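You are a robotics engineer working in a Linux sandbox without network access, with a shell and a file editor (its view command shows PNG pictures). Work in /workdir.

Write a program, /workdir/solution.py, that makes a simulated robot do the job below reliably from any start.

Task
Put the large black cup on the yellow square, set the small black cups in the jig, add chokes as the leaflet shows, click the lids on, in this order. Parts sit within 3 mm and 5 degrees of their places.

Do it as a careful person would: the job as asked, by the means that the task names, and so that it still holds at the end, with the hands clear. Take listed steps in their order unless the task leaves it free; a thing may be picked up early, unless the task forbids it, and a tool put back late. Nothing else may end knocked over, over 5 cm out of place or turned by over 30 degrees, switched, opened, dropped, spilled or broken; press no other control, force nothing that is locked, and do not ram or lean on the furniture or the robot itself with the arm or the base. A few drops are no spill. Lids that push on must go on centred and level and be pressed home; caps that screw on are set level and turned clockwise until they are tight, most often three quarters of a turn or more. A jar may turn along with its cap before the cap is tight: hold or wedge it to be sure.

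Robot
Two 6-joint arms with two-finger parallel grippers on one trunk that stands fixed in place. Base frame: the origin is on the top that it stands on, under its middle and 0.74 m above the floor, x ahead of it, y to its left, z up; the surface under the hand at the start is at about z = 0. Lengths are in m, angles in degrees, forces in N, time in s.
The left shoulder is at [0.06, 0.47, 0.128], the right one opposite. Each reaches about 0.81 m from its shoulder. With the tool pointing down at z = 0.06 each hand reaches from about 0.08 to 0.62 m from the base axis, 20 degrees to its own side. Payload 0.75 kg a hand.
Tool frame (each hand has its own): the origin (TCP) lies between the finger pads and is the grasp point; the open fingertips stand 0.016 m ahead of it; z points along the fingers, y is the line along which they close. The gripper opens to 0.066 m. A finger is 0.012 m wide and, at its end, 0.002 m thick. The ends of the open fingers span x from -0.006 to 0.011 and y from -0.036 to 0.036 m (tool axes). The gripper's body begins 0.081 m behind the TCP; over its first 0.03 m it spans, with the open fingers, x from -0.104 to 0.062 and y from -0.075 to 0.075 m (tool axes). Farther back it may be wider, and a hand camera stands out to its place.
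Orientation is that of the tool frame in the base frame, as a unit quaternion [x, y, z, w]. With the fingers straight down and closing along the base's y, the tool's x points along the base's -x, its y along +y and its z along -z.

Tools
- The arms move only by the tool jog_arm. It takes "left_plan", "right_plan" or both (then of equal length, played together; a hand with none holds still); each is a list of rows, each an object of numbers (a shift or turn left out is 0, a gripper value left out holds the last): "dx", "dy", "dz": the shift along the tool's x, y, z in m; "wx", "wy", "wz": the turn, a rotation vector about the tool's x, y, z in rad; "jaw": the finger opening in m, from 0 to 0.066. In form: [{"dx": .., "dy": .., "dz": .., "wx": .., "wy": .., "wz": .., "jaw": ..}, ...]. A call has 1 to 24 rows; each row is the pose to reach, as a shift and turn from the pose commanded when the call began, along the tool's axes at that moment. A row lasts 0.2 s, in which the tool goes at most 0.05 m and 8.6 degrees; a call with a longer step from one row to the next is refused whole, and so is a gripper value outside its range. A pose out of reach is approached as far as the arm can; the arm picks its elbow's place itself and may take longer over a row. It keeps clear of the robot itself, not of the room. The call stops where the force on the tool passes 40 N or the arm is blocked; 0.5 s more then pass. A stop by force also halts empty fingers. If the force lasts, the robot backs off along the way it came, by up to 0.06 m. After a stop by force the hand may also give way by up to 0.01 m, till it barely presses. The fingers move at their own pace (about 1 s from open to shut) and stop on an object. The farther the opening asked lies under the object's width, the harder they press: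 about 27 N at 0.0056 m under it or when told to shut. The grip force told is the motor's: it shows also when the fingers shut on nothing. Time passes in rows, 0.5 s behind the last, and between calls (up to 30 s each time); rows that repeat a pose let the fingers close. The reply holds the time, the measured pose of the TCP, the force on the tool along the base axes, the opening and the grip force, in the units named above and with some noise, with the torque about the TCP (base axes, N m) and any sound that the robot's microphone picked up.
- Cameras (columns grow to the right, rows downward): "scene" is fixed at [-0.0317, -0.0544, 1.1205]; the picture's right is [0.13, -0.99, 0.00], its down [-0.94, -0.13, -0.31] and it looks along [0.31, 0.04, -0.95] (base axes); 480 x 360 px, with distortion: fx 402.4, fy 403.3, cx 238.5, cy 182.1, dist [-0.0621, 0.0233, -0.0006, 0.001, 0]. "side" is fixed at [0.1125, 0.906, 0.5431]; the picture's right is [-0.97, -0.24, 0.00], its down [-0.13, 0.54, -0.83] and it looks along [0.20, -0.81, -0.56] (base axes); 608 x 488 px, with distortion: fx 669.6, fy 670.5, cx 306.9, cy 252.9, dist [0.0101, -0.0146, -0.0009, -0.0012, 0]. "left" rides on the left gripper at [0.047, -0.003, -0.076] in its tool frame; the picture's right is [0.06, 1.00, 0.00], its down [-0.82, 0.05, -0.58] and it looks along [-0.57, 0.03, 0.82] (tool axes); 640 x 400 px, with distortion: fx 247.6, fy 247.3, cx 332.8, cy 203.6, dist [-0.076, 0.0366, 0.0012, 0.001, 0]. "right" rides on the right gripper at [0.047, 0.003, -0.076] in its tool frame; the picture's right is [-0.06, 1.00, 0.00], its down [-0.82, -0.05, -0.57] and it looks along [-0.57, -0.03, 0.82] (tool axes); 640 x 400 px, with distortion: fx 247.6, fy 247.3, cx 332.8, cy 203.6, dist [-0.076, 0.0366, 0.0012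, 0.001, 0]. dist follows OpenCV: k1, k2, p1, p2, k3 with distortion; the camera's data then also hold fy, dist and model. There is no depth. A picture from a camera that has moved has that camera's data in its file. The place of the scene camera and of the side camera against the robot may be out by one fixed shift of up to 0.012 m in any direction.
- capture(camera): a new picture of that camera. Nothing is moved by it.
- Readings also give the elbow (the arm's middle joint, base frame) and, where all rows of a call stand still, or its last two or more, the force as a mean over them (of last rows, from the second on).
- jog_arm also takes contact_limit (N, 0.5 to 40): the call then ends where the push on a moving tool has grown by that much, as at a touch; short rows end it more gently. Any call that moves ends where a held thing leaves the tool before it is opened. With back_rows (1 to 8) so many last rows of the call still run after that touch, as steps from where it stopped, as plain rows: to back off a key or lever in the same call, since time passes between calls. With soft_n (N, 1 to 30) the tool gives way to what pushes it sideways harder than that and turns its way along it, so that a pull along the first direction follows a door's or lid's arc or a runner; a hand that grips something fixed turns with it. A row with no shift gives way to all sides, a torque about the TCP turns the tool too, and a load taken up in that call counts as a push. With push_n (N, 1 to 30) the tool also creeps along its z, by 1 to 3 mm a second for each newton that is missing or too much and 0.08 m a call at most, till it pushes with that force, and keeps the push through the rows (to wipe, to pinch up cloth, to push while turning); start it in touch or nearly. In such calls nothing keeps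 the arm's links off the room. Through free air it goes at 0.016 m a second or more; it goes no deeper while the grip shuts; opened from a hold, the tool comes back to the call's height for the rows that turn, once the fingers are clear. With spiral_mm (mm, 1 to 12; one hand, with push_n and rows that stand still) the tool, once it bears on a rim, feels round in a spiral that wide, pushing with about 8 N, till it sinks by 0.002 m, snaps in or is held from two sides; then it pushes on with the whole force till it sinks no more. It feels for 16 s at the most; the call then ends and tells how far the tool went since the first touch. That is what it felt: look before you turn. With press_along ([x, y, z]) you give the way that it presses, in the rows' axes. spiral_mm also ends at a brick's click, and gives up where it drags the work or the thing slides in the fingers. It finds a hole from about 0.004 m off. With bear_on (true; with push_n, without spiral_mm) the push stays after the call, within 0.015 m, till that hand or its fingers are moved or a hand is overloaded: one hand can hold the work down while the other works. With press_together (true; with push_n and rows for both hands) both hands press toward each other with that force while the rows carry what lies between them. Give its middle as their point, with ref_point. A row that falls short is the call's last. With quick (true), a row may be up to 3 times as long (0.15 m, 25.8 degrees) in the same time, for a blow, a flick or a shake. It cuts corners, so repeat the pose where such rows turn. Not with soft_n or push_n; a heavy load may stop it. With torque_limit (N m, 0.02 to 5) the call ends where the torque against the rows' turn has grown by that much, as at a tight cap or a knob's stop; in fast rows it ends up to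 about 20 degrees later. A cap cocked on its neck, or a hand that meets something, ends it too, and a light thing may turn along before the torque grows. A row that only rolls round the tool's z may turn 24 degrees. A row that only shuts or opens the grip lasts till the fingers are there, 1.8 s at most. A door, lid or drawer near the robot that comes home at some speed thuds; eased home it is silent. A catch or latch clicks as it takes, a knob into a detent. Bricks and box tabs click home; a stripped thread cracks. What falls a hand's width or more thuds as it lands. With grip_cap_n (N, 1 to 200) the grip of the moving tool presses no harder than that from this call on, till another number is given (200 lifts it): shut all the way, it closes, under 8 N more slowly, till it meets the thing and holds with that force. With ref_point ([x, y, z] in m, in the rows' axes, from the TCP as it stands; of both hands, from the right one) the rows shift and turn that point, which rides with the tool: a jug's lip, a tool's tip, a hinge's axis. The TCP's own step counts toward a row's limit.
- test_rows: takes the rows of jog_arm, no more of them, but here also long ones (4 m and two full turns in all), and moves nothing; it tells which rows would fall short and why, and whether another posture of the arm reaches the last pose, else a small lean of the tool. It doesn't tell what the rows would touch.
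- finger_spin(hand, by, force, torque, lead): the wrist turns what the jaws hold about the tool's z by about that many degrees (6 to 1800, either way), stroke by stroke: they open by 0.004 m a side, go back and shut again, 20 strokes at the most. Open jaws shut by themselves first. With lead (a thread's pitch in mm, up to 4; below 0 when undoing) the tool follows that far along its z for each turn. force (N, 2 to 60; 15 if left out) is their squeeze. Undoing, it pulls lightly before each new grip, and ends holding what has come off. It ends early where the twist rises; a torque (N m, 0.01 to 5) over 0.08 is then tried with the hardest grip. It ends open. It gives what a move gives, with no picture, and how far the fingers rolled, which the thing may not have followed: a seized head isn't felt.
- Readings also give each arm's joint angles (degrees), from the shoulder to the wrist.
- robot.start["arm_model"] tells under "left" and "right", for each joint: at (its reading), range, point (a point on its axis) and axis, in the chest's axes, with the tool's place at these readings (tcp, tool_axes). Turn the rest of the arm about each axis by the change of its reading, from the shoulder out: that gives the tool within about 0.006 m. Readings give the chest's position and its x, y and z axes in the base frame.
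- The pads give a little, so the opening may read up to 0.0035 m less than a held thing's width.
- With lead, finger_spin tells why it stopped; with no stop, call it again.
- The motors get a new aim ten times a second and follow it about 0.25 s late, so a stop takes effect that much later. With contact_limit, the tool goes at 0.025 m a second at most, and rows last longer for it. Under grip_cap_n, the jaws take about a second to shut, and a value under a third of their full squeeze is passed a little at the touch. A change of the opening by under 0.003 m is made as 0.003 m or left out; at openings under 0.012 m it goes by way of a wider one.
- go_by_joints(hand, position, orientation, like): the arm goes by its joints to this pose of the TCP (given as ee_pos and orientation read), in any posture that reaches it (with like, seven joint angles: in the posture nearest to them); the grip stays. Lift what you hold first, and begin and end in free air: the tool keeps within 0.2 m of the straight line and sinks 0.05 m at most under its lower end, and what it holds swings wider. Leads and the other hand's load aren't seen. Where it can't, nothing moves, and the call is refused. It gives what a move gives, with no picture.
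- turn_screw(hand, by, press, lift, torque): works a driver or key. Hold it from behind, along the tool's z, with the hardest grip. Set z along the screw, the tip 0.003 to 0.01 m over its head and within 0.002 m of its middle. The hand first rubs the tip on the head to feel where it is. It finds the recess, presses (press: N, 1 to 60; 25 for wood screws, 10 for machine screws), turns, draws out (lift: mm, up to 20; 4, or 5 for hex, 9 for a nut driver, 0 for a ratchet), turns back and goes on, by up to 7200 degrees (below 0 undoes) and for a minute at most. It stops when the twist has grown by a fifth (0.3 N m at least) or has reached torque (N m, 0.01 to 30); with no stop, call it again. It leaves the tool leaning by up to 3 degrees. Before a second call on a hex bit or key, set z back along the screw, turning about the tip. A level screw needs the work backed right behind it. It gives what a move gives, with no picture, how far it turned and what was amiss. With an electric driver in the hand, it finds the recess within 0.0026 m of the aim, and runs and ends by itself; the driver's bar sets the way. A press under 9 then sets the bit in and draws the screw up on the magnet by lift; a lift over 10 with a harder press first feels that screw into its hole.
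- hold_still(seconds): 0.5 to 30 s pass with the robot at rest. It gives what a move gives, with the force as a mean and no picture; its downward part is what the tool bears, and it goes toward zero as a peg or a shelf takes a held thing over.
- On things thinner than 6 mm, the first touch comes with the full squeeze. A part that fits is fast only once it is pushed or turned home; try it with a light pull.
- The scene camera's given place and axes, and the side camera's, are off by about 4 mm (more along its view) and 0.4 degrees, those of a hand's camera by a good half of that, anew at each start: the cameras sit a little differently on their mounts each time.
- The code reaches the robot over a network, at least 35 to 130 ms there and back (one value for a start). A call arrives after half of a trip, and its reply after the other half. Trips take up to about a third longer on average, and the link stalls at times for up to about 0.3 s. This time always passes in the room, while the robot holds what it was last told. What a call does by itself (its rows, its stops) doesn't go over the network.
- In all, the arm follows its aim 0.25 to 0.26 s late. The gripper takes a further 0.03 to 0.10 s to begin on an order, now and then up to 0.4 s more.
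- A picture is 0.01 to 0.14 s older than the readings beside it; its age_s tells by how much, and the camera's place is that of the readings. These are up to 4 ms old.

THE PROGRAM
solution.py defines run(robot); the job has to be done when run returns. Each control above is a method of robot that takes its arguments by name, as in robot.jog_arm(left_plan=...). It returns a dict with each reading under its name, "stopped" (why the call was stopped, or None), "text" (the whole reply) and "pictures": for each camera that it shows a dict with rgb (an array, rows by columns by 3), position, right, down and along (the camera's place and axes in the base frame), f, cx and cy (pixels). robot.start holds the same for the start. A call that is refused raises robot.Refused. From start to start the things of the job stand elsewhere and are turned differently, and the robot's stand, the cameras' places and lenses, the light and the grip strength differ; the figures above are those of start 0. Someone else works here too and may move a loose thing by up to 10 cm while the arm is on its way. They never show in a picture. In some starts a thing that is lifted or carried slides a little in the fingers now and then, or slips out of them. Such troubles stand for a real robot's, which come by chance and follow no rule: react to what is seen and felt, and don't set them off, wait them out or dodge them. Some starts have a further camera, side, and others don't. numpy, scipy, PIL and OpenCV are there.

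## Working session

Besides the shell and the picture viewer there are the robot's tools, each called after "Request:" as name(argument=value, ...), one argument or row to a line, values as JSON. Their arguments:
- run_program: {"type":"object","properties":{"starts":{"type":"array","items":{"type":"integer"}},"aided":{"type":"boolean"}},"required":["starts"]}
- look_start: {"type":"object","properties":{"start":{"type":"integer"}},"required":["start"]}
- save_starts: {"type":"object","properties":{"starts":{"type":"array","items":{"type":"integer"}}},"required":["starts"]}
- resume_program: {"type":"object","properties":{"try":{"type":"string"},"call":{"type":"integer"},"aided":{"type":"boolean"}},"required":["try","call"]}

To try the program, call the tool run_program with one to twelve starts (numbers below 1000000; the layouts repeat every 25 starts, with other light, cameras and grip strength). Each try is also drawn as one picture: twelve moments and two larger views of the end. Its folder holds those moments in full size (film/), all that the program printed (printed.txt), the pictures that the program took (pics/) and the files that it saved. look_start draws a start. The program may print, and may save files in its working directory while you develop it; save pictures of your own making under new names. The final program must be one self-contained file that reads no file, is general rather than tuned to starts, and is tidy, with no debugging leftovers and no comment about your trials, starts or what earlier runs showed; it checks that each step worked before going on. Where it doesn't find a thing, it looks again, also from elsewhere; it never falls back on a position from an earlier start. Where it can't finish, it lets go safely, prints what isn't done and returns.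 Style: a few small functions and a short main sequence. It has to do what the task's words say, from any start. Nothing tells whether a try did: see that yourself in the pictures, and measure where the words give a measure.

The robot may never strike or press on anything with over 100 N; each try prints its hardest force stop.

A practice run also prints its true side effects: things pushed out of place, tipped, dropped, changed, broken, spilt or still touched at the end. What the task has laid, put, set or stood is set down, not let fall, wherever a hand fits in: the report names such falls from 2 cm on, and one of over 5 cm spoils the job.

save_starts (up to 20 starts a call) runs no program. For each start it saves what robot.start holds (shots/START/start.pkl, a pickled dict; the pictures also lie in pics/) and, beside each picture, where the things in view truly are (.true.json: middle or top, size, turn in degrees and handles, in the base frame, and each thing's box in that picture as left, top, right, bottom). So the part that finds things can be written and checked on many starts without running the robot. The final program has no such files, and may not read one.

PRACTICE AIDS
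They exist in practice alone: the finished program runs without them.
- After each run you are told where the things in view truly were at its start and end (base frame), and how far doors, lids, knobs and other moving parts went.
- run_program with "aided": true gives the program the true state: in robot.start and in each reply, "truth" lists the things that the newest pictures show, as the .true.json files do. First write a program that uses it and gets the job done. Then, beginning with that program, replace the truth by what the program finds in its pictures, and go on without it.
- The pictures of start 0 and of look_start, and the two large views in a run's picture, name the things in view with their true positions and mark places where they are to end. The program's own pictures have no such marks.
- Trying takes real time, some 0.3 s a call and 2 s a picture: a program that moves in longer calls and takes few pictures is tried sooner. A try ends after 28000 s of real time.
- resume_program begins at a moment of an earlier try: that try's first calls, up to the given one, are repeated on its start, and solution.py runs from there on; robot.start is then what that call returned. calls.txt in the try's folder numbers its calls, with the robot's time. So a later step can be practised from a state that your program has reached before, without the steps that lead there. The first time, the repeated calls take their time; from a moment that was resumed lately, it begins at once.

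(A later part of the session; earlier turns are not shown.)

View /workdir/v/a.png

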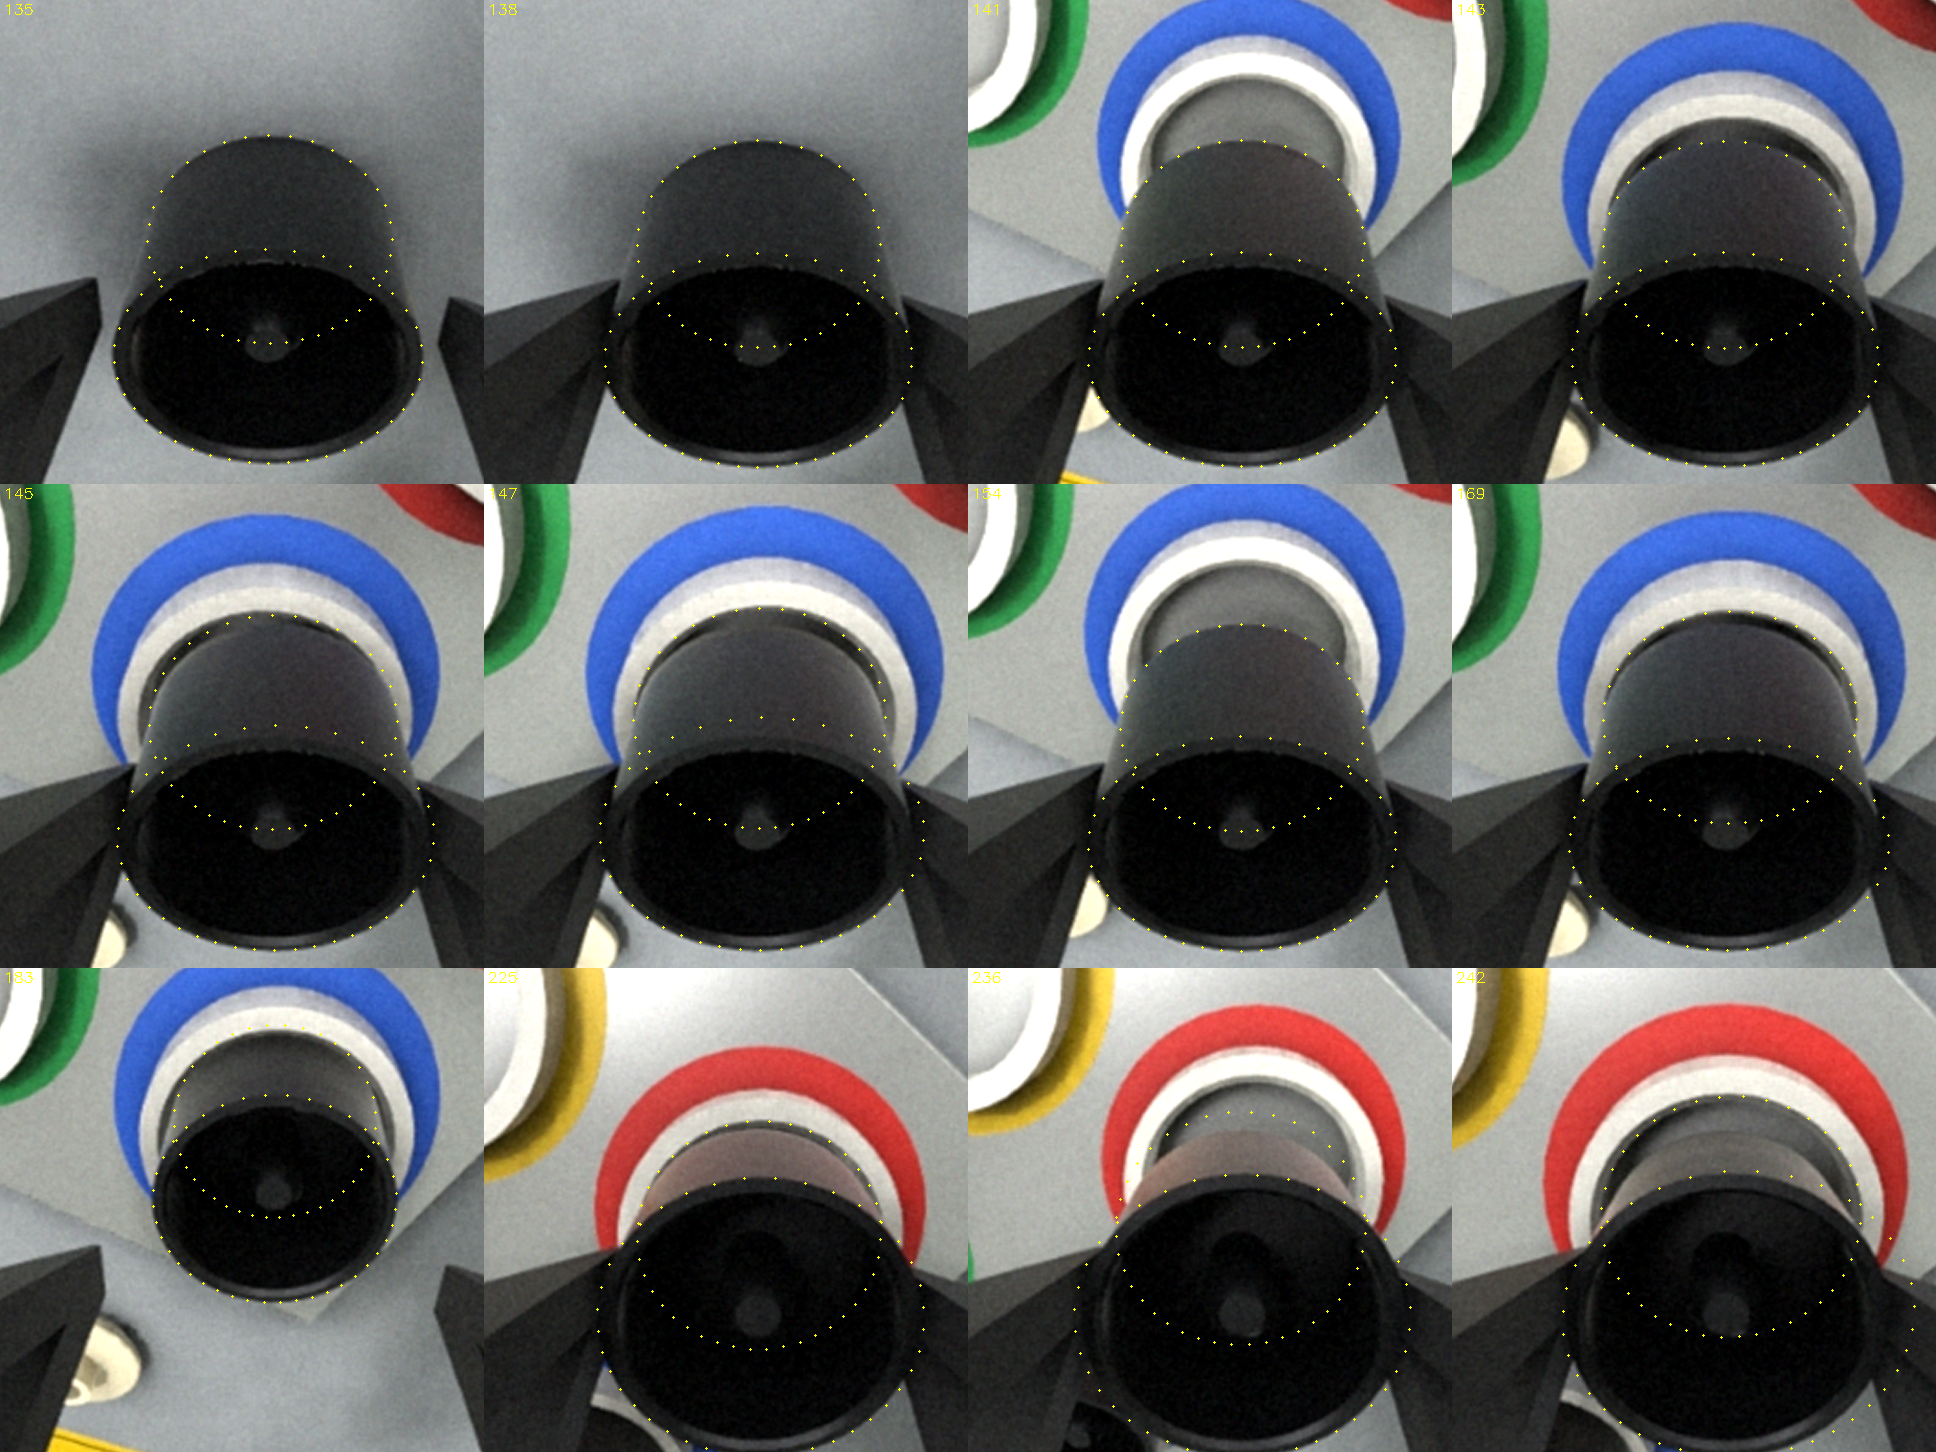

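```bash
cd /workdir; grep -v -e noticed -e rejected -e ' jig ' runs/013_start2/notes.txt | sed -n '/MOVE .* choke/,$p' | cut -c1-150 | awk 'NR<=62 || /MOVE|down|seated|TROUBLE|press|heard|cpu/'
```

```text
[564] MOVE green choke green right cost 0.2 tilt 8 [84. 51. 56.  0. 65. -0.] [66. 33. 82. -0. 57. -0.]
[569]   locate green choke [116.8  80.2  -4.2] 0.88 | vs truth [ 0.8  0.2 -4.2] tilt 0
[571]   locate green choke [116.8  80.9  -5.6] 0.73 | vs truth [ 0.8  0.9 -5.6] tilt 0
[573]   locate green choke [117.   81.1  -5.3] 0.64 | vs truth [ 1.   1.1 -5.3] tilt 0
[573]   pre [-1.4  0.   0.2]
[575]   grip green choke [116.6  81.4  -5.7] 0.78 [-1.2  0.6  0.4] [ 0.  -0.1] | vs truth [ 0.6  1.4 -5.7] tilt 0
[578]   grip green choke [251.8 -45.2  73.4] 0.69 [-0.1 -0.2  0. ] [-0.1  0. ] | vs truth [ 0.8  1.8 -5.6] tilt 0
[578]   line up [ 0.5  0.5 44.9]
[580]   grip green choke [252.2 -45.1  52.1] 0.69 [ 0.  -0.   0.1] [ 0. -0.] | vs truth [ 1.2  0.9 -5.9] tilt 0
[580]   line up [ 0.9  0.5 23.5]
[582]   grip green choke [251.9 -46.2  47.7] 0.69 [0.2 0.  0.1] [-0.1 -0. ] | vs truth [ 1.   0.9 -5.3] tilt 1
[582]   line up [ 0.6 -0.6 19.1]
[589]   down -2.7 [1.  2.1]
[593]   seated green choke [249.9 -44.4   5.4] 0.56 [-1.4  1.3 -7.1] [-0.1 -0.2] | vs truth [ 0.9  0.7 -6.6] tilt 0
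[593] MOVE blue choke blue left cost 0.9 tilt 15 [-25.   9. 123.   0.  32.  -0.] [-61.  52.  49.  -0.  63.   0.]
[597]   locate blue choke [349.5 335.4  -4.1] 0.83 | vs truth [ 0.5 -0.6 -4.1] tilt 0
[599]   locate blue choke [350.2 335.1  -4.3] 0.78 | vs truth [ 1.2 -0.8 -4.3] tilt 0
[601]   locate blue choke [350.5 335.   -3.8] 0.81 | vs truth [ 1.5 -1.  -3.8] tilt 0
[602]   pre [-2.   0.5 -0.8]
[604]   grip blue choke [351.6 336.6  -3.8] 0.82 [ 1.2  1.9 -0.4] [0.  0.1] | vs truth [ 1.6 -1.4 -3.8] tilt 0
[608]   grip blue choke [340.1 -44.2  76. ] 0.76 [-0.2 -0.1  0. ] [-0.  -0.2] | vs truth [ 1.1 -3.2 -6. ] tilt 0
[608]   line up [-1.5  1.4 48. ]
[610]   grip blue choke [340.1 -43.7  52.5] 0.78 [-0.1  0.2  0.1] [ 0.1 -0. ] | vs truth [ 1.1 -2.7 -6.5] tilt 0
[610]   line up [-1.1  1.6 24.6]
[612]   grip blue choke [341.6 -45.9  52.2] 0.80 [ 0.   0.1 -0.1] [ 0. -0.] | vs truth [ 1.6 -2.8 -5.8] tilt 0
[612]   line up [ 0.1 -0.5 24.2]
[618]   down 7.5 [ 0.7 -1.6]
[622]   seated blue choke [343.8 -47.2   5.1] 0.56 [ 2.4 -1.9 -6.6] [-0.1  0.1] | vs truth [ 0.8 -1.2 -6.9] tilt 0
[622] MOVE yellow choke yellow left cost 0.0 tilt 0 [-34.   6. 126.  -0.  48.  -0.] [-66.  39.  72.   0.  69.   0.]
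[624]   locate yellow choke [264.6 330.   -3.5] 0.91 | vs truth [-1.5 -1.  -3.5] tilt 0
[626]   locate yellow choke [265.2 329.2  -4.3] 0.97 | vs truth [-0.8 -1.8 -4.3] tilt 0
[628]   locate yellow choke [265.4 329.2  -4.1] 0.88 | vs truth [-0.6 -1.8 -4.1] tilt 0
[629]   pre [-0.   0.4  0.7]
[631]   grip yellow choke [267.  331.   -3.9] 0.86 [ 1.8  1.2 -0.2] [-0.2  0.2] | vs truth [-0.  -2.  -3.9] tilt 0
[634]   grip yellow choke [249.2  45.4  74.7] 0.83 [-0.   0.4  0. ] [-0.4  0.3] | vs truth [ 0.3 -2.5 -6.3] tilt 0
[634]   line up [-1.7  1.6 46.9]
[636]   grip yellow choke [249.8  44.9  51.9] 0.77 [-0.1 -0.1 -0. ] [-0.4  0.2] | vs truth [ 0.9 -2.  -6.1] tilt 1
[636]   line up [-1.2  0.9 24. ]
[638]   grip yellow choke [250.3  42.6  50.4] 0.81 [ 0.  -0.1 -0.2] [-0.3  0.2] | vs truth [ 0.3 -2.3 -5.6] tilt 2
[638]   line up [-0.8 -0.9 22.4]
[640]   grip yellow choke [250.3  42.5  50.3] 0.83 [-0.1 -0.   0.1] [-0.4  0.3] | vs truth [ 0.4 -2.4 -5.7] tilt 2
[640]   line up [-0.8 -1.  22.2]
[648]   down 0.6 [-0.3 -0.4]
[652]   seated yellow choke [253.8  40.7   2.6] 0.73 [ 2.6 -3.2 -9.1] [-0.5  0.2] | vs truth [ 0.8 -3.2 -9.4] tilt 0
[652] MOVE red choke red left cost 0.0 tilt 0 [-2. 28. 96. -0. 56.  0.] [-57.  47.  58.   0.  75.   0.]
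[655]   locate red choke [442.9 459.   -2.7] 0.94 | vs truth [-1.1  1.  -2.7] tilt 0
[657]   locate red choke [443.5 458.6  -2.7] 0.95 | vs truth [-0.5  0.6 -2.7] tilt 0
[659]   locate red choke [443.5 458.7  -2.5] 0.88 | vs truth [-0.5  0.7 -2.5] tilt 0
[659]   pre [-0.2  0.5 -0.6]
[661]   grip red choke [443.9 460.4  -2.6] 0.83 [0.5 2.1 0.6] [ 0. -0.] | vs truth [-0.1  0.4 -2.6] tilt 0
[665]   grip red choke [339.9  45.7  75.3] 0.73 [-0.3 -0.1  0.2] [-0.   0.1] | vs truth [-0.2 -2.3 -5.7] tilt 1
[665]   line up [-1.   0.9 47.4]
[667]   grip red choke [339.9  46.3  52.2] 0.74 [ 0.   0.2 -0.2] [-0.2  0.1] | vs truth [ 0.9 -1.7 -5.8] tilt 0
[667]   line up [-1.2  1.6 24.3]
[669]   grip red choke [341.   44.7  49.4] 0.84 [-0.1  0.   0.2] [-0.3  0.1] | vs truth [ 0.1 -1.2 -5.6] tilt 1
[669]   line up [ 0.1 -0.  21.3]
[676]   down 0.7 [ 0.1 -1.3]
[680]   seated red choke [341.8  42.8   2.4] 0.69 [ 1.1 -1.8 -9.8] [ 0.  -0.2] | vs truth [ 1.7 -2.2 -9.6] tilt 0
[680] MOVE lid red left cost 0.9 tilt 15 [-80.  56.  48.  -0.  60.   0.] [-57.  36.  76.   0.  53.   0.]
[682]   locate lid [ 162.3 -118.5   -2.2] 1.00 | vs truth [ 0.3 -1.5 -2.7] tilt 0
[684]   locate lid [ 162.4 -118.2   -2.2] 0.92 | vs truth [ 0.4 -1.2 -2.7] tilt 0
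[686]   locate lid [ 162.  -117.    -1.4] 0.88 | vs truth [-0.1 -0.  -1.9] tilt 0
[703]   down 0.8 [ 0.  -0.3]
[704]   press 6 [-0.4  0.4  0. ] None 
[705]   press 9 [-0.8  0.7 -0.1] None 
[706]   press 12 [-0.9  1.  -0.1] None 
[707]   press 15 [-1.   1.2 -0.2] None 
[708] heard snap
[708]   press 18 [-1.2  1.7 -1.1] None snap
[712]   seated lid [338.7  46.2  39.6] 0.89 [-2.2  1.7  1.3] [ 0.3 -0.1] | vs truth [-1.4  1.1  1.1] tilt 0
[712] MOVE lid yellow right cost 0.3 tilt 8 [ 74.   5. 128.  -0.  39.   0.] [70. 48. 54. -0. 70. -0.]
[735]   down 4.0 [0.1 1.6]
[747]   down 4.3 [1.1 3. ]
[760]   down 3.5 [0.7 2. ]
[761] TROUBLE the lid does not go into the yellow nest
[774]   down -1.1
[777] MOVE lid yellow left cost 0.1 tilt 0 [-82.  42.  73.   0.  65. -45.] [-66.  38.  72.   0.  70.  -0.]
[803]   down -1.2 [ 0.5 -0.9]
[804]   press 6 [-0.1  0.1  0.1] None 
[805]   press 9 [-0.1  0.2  0.1] None 
[806]   press 12 [-0.2  0.2  0.1] None 
[807]   press 15 [-0.2  0.4  0.1] None 
[808] heard snap
[808]   press 18 [-0.3  0.7 -0.8] None snap
[812]   seated lid [249.7  43.5  36.8] 0.98 [-1.3 -0.2 -0.9] [0.1 0.2] | vs truth [-0.3 -1.5 -1.7] tilt 0
[812] MOVE lid blue right cost 0.0 tilt 0 [49. 30. 93. -0. 57.  0.] [56. 46. 57. -0. 76.  0.]
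[819] TROUBLE the lid is not where it was
[821] MOVE lid blue right cost 0.0 tilt 0 [ 56.  25. 101.   0.  54.  -0.] [56. 46. 57. -0. 76.  0.]
[843]   down -0.3 [-0.7 -0.2]
[844]   press 6 [-0.3 -0.1 -0.3] None 
[845]   press 9 [-0.5 -0.  -0.3] None 
[846]   press 12 [-0.6 -0.2 -0.5] None 
[847]   press 15 [-0.7 -0.2 -0.7] None 
[848] heard snap
[848]   press 18 [-0.5 -0.5 -1.6] None snap
[852]   seated lid [340.7 -45.3  37.7] 0.93 [-0.7  0.6 -0.3] [0.3 0.8] | vs truth [-0.1 -1.4 -0.8] tilt 0
[852] MOVE lid green right cost 0.0 tilt 0 [ 13.  -2. 135.  -0.  47.  30.] [66. 38. 72. -0. 70. -0.]
[873]   down 4.4 [1.5 1.6]
[886]   down 3.8 [2.7 2.5]
[897]   down -0.5 [-0.6  0.3]
[898]   press 6 [-0.1 -0.2 -0.1] None 
[899]   press 9 [-0.1 -0.2 -0.1] None 
[900]   press 12 [-0.1 -0.3 -0.2] None 
[901]   press 15 [-0.1 -0.2 -0.3] None 
[902] heard snap
[902]   press 18 [ 0.1 -0.9 -1.1] None snap
[906]   seated lid [250.8 -45.6  37.9] 0.91 [-0.5 -0.  -0.4] [0.7 1.1] | vs truth [ 0.  -0.8 -0.6] tilt 0
[909] cpu 42 clock 1050.1
```

```bash
cd /workdir && ls && wc -l src/*.py && cat src/a_geom.py src/b_view.py
```

```text
build.sh
cal.pkl
camlib.py
dev.py
e1.py
e2.py
e3.py
e3run.py
e4run.py
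e5run.py
ed.py
lib0.py
mont.py
pics
runs
shots
show.py
solution.py
src
src0
start0
stats.py
t1.py
t10.py
t11.py
t12.py
t13.py
t14.py
t15.py
t16.py
t17.py
t18.py
t2.py
t3.py
t4.py
t5.py
t6.py
t7.py
t8.py
v
vis0.py
  106 src/a_geom.py
  143 src/b_view.py
  185 src/c_things.py
  179 src/d_arm.py
   95 src/e_plan.py
  174 src/f_cell.py
  276 src/g_steps.py
   30 src/z_debug.py
 1188 total
"""Pot four chokes: the large cup goes on its square, then cups, chokes and lids go into the jig.

The arms are soft and read a few degrees wrong, so each is first calibrated on the jig, and every
grasp and every insertion is measured with the camera of the hand that does it.
"""
from dataclasses import dataclass
from itertools import product

import cv2
import numpy as np
from scipy.ndimage import map_coordinates
from scipy.optimize import least_squares
from scipy.spatial.transform import Rotation

RAD = np.pi / 180


class Trouble(Exception):
    """A step did not work; the caller may look again and retry."""


# ---------------------------------------------------------------- geometry

SHOULDER = {"left": np.array([0.06, 0.47, 0.128]), "right": np.array([0.06, -0.47, 0.128])}
UPPER_ARM, FOREARM, HAND = 0.30585, 0.3, 0.1998
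TIPS = np.array([0.004, 0.0, 0.016])        # middle of the fingertips in the tool frame


def frame(rot=np.eye(3), at=(0, 0, 0)):
    pose = np.eye(4)
    pose[:3, :3], pose[:3, 3] = rot, at
    return pose


def shift(x=0.0, y=0.0, z=0.0):
    return frame(at=(x, y, z))


def turn(axis, angle):
    pose, (i, j) = np.eye(4), {"x": (1, 2), "y": (2, 0), "z": (0, 1)}[axis]
    pose[i, i] = pose[j, j] = np.cos(angle)
    pose[j, i], pose[i, j] = np.sin(angle), -np.sin(angle)
    return pose


def inv(pose):
    return frame(pose[:3, :3].T, -pose[:3, :3].T @ pose[:3, 3])


def apply(pose, points):
    return np.asarray(points) @ pose[:3, :3].T + pose[:3, 3]


def twist(six):
    """The pose of a shift and a rotation vector."""
    return frame(cv2.Rodrigues(np.array(six[3:], float))[0], six[:3])


def untwist(pose):
    return np.r_[pose[:3, 3], Rotation.from_matrix(pose[:3, :3]).as_rotvec()]


def apart(one, other):
    """Level distance between two poses."""
    return np.linalg.norm(one[:2, 3] - other[:2, 3])


def circle(radius, z, count=48):
    angle = np.arange(count) * 2 * np.pi / count
    return np.c_[radius * np.cos(angle), radius * np.sin(angle), np.full(count, z)]


def grid(xs, ys, zs=(0.0,)):
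    return np.stack(np.meshgrid(xs, ys, zs), -1).reshape(-1, 3)


def links(side, q):
    """Frames at the elbow, the wrist and the tool for six joint angles."""
    elbow = frame(at=SHOULDER[side]) @ turn("z", q[0]) @ turn("y", q[1]) @ shift(z=UPPER_ARM) @ turn("y", q[2])
    wrist = elbow @ shift(z=FOREARM) @ turn("z", q[3]) @ turn("y", q[4])
    return elbow, wrist, wrist @ turn("z", q[5]) @ shift(z=HAND)


def forward(side, q):
    return links(side, q)[2]


def joints(side, pose, least_bend=0.0):
    """Joint angles for a tool pose, elbow up; where it is out of reach, the nearest to it."""
    wrist = pose[:3, 3] - HAND * pose[:3, 2] - SHOULDER[side]
    far = np.linalg.norm(wrist)
    bend = np.arccos(np.clip((far**2 - UPPER_ARM**2 - FOREARM**2) / (2 * UPPER_ARM * FOREARM), -1, np.cos(least_bend)))
    lean = np.arccos(wrist[2] / far) - np.arctan2(FOREARM * np.sin(bend), UPPER_ARM + FOREARM * np.cos(bend))
    waist = np.arctan2(wrist[1], wrist[0])
    m = (turn("z", waist) @ turn("y", lean + bend))[:3, :3].T @ pose[:3, :3]
    return np.array([waist, lean, bend, np.arctan2(m[1, 2], m[0, 2]), np.arccos(np.clip(m[2, 2], -1, 1)),
                     np.arctan2(m[2, 1], -m[2, 0])])


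def facing(yaw, tilt=0.0):
    """Fingers down, camera looking toward yaw, the tips tilted that way about the closing axis."""
    return turn("z", yaw) @ turn("y", np.pi - tilt)


def bearing(side, pose):
    return np.arctan2(pose[1, 3] - SHOULDER[side][1], pose[0, 3] - SHOULDER[side][0])


# ---------------------------------------------------------------- pictures

TABLE = grid(np.arange(-0.04, 0.7, 0.005), np.arange(-0.74, 0.74, 0.005))
HUES = {"red": 5, "yellow": 43, "green": 110, "blue": 245}


def camera_pose(picture):
    axes = np.array([picture["right"], picture["down"], picture["along"]]).T
    return frame(Rotation.from_matrix(axes).as_matrix(), picture["position"])


def sample(image, pixels):
    """The image's values at pixels; NaN outside it."""
    return map_coordinates(image, [pixels[..., 1], pixels[..., 0]], order=1, cval=np.nan)


def ramp(values, low, high):
    return np.clip((values - low) / (high - low), 0, 1)


class View:
    """A picture with its lens and its pose, scaled so that the table is a neutral grey of 1."""

    def __init__(self, picture, pose, hidden=()):
        self.picture = picture  #D
        self.pose, self.rgb = pose, picture["rgb"].astype(np.float32)
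        self.focal = np.array([picture["f"], picture.get("fy", picture["f"])])
        self.middle = np.array([picture["cx"], picture["cy"]])
        self.dist = np.array(picture.get("dist", np.zeros(5)), float)
        for outline in hidden:
            cv2.fillConvexPoly(self.rgb, cv2.convexHull(self.pixels(outline).astype(np.int32)), (np.nan,) * 3)
        self.rgb /= self.table_colour()
        self.grey, self.chroma = self.rgb.mean(2), np.ptp(self.rgb, axis=2)

    def table_colour(self):
        colours = self.colours(TABLE[::37])
        colours = colours[np.isfinite(colours[:, 0])] if np.isfinite(colours).sum() > 30 else self.rgb[:100].reshape(-1, 3)
        grey = colours.mean(1)
        plain = (np.ptp(colours, axis=1) < 0.35 * grey) & (grey > 0.6 * np.median(grey))
        return np.median(colours[plain] if plain.any() else colours, 0) + 1

    def pixels(self, points):
        """Where points of the base frame show in the picture."""
        local = (np.asarray(points) - self.pose[:3, 3]) @ self.pose[:3, :3]
        x, y = np.moveaxis(np.clip(local[..., :2] / np.maximum(local[..., 2:], 1e-3), -3, 3), -1, 0)
        k1, k2, p1, p2, k3 = self.dist
        r2 = x * x + y * y
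        grow = 1 + r2 * (k1 + r2 * (k2 + r2 * k3))
        return self.middle + self.focal * np.stack([x * grow + 2 * p1 * x * y + p2 * (r2 + 2 * x * x),
                                                    y * grow + 2 * p2 * x * y + p1 * (r2 + 2 * y * y)], -1)

    def colours(self, points):
        pixels = self.pixels(points)
        return np.stack([sample(self.rgb[..., k], pixels) for k in range(3)], -1)

    def colour_name(self, points):
        """The nearest of the four colours to the mean colour at these points."""
        mean = np.nansum(self.colours(points), 0).astype(np.float32)
        hue = cv2.cvtColor(mean[None, None], cv2.COLOR_RGB2HSV)[0, 0, 0]
        return min(HUES, key=lambda name: abs((hue - HUES[name] + 180) % 360 - 180))

    def tint(self, colour):
        r, g, b = np.moveaxis(self.rgb, 2, 0)
        if colour == "yellow":
            return np.minimum(r, g) - b
        main, one, other = {"red": (r, g, b), "green": (g, r, b), "blue": (b, r, g)}[colour]
        return main - np.maximum(one, other)

    def paint(self, kind):
        """From 0 to 1, how much each pixel looks black, pitch black, white, cream, vivid or yellow."""
        vivid = self.chroma / (self.grey + 0.15)
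        if kind == "black":
            return ramp(self.grey, 0.62, 0.35) * ramp(self.chroma, 0.2, 0.1)
        if kind == "pitch":
            return ramp(self.grey, 0.42, 0.25) * ramp(self.chroma, 0.2, 0.1)
        if kind == "white":
            return ramp(self.grey, 1.15, 1.45) * ramp(vivid, 0.5, 0.3)
        if kind == "cream":
            return ramp(self.tint("yellow") / (self.grey + 0.15), 0.05, 0.13) * ramp(vivid, 0.65, 0.45) * ramp(self.grey, 0.5, 0.8)
        if kind == "vivid":
            cool = np.maximum(self.rgb[..., 1] - self.rgb[..., 0], self.rgb[..., 2] - self.rgb[..., 1]) / (self.grey + 0.15)
            return np.maximum(ramp(vivid, 0.35, 0.55), ramp(vivid, 0.13, 0.25) * ramp(cool, 0.0, 0.08))
        return ramp(self.tint("yellow") / (self.grey + 0.15), 0.3, 0.6)

    def match(self, image, inside, outside, places, shown=0.8):
        """At each place, how well the image covers a pattern's inside points and spares its outside ones.

        Each outside point comes with alternatives; a share of the pattern, at least shown, must be in view.
        """
        def mean(values):
            seen = np.isfinite(values)
            return np.where(seen.mean(1) > shown, np.nansum(values, 1) / np.maximum(seen.sum(1), 1), np.nan)
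        score = mean(sample(image, self.pixels(places[:, None] + inside)))
        likely = score > 0.3
        score[likely] -= 1.6 * mean(sample(image, self.pixels(places[likely, None, None] + outside)).min(2))
        return np.nan_to_num(score)

    def best_match(self, image, inside, outside, places, yaws):
        """The best score of a pattern over places and turns, and its pose there."""
        scores = np.array([self.match(image, apply(turn("z", yaw), inside), apply(turn("z", yaw), outside)[:, None], places, 0.6)
                           for yaw in yaws])
        yaw, place = np.unravel_index(scores.argmax(), scores.shape)
        return scores.max(), frame(at=places[place]) @ turn("z", yaws[yaw])

    def edges(self, image, pose, points, along, outward, reach, least):
        """Near each point of a model's edge, where the image falls most toward the outward side.

        Gives the points at which it falls by at least so much, the pixels found for them and the edge's normals.
        """
        pixels = self.pixels(apply(pose, points))
        tangent = self.pixels(apply(pose, points + 1e-4 * along)) - pixels
        normals = tangent[:, ::-1] * (1, -1) / (np.linalg.norm(tangent, axis=1, keepdims=True) + 1e-12)
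        normals *= np.sign(((self.pixels(apply(pose, points + 1e-4 * outward)) - pixels) * normals).sum(1))[:, None]
        steps = np.arange(-reach - 2, reach + 2.01, 0.5)
        profile = sample(image, pixels[:, None] + steps[:, None] * normals[:, None])
        fall = np.nan_to_num(profile[:, :-4] - profile[:, 4:])
        best = np.argmax(fall[:, 1:-1], 1) + 1
        before, peak, after = (fall[np.arange(len(fall)), best + k] for k in (-1, 0, 1))
        off = steps[best + 2] + np.clip(0.25 * (before - after) / np.minimum(before - 2 * peak + after, -1e-6), -0.5, 0.5)
        ok = (peak > least) & (peak >= before) & (peak >= after)
        return points[ok], (pixels + off[:, None] * normals)[ok], normals[ok]

    def fit(self, guess, measure, doubt, reaches, slack=1.0):
        """Move a model until its edges lie on the picture's.

        measure(pose, reach) gives a list of edges; doubt is how far the guess may be off, by shift and turn.
        Gives the pose and the edges that agree with it within slack pixels.
        """
        doubt, move = np.asarray(doubt, float), np.zeros(6)
        for reach in reaches:
            points, found, normals = map(np.concatenate, zip(*measure(guess @ twist(move * doubt), reach)))

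            def misses(trial):
                return ((self.pixels(apply(guess @ twist(trial * doubt), points)) - found) * normals).sum(1) / slack
            for _ in range(4):
                miss = misses(move)
                slope = np.array([misses(move + 1e-3 * unit) - miss for unit in np.eye(6)]).T / 1e-3
                weight = 1 / (1 + (miss / (0.15 + 0.15 * reach))**2)
                move -= np.linalg.solve(slope.T * weight @ slope + np.eye(6), slope.T * weight @ miss + move)
        good = abs(misses(move)) < 1
        return guess @ twist(move * doubt), (points[good], found[good], normals[good])
```

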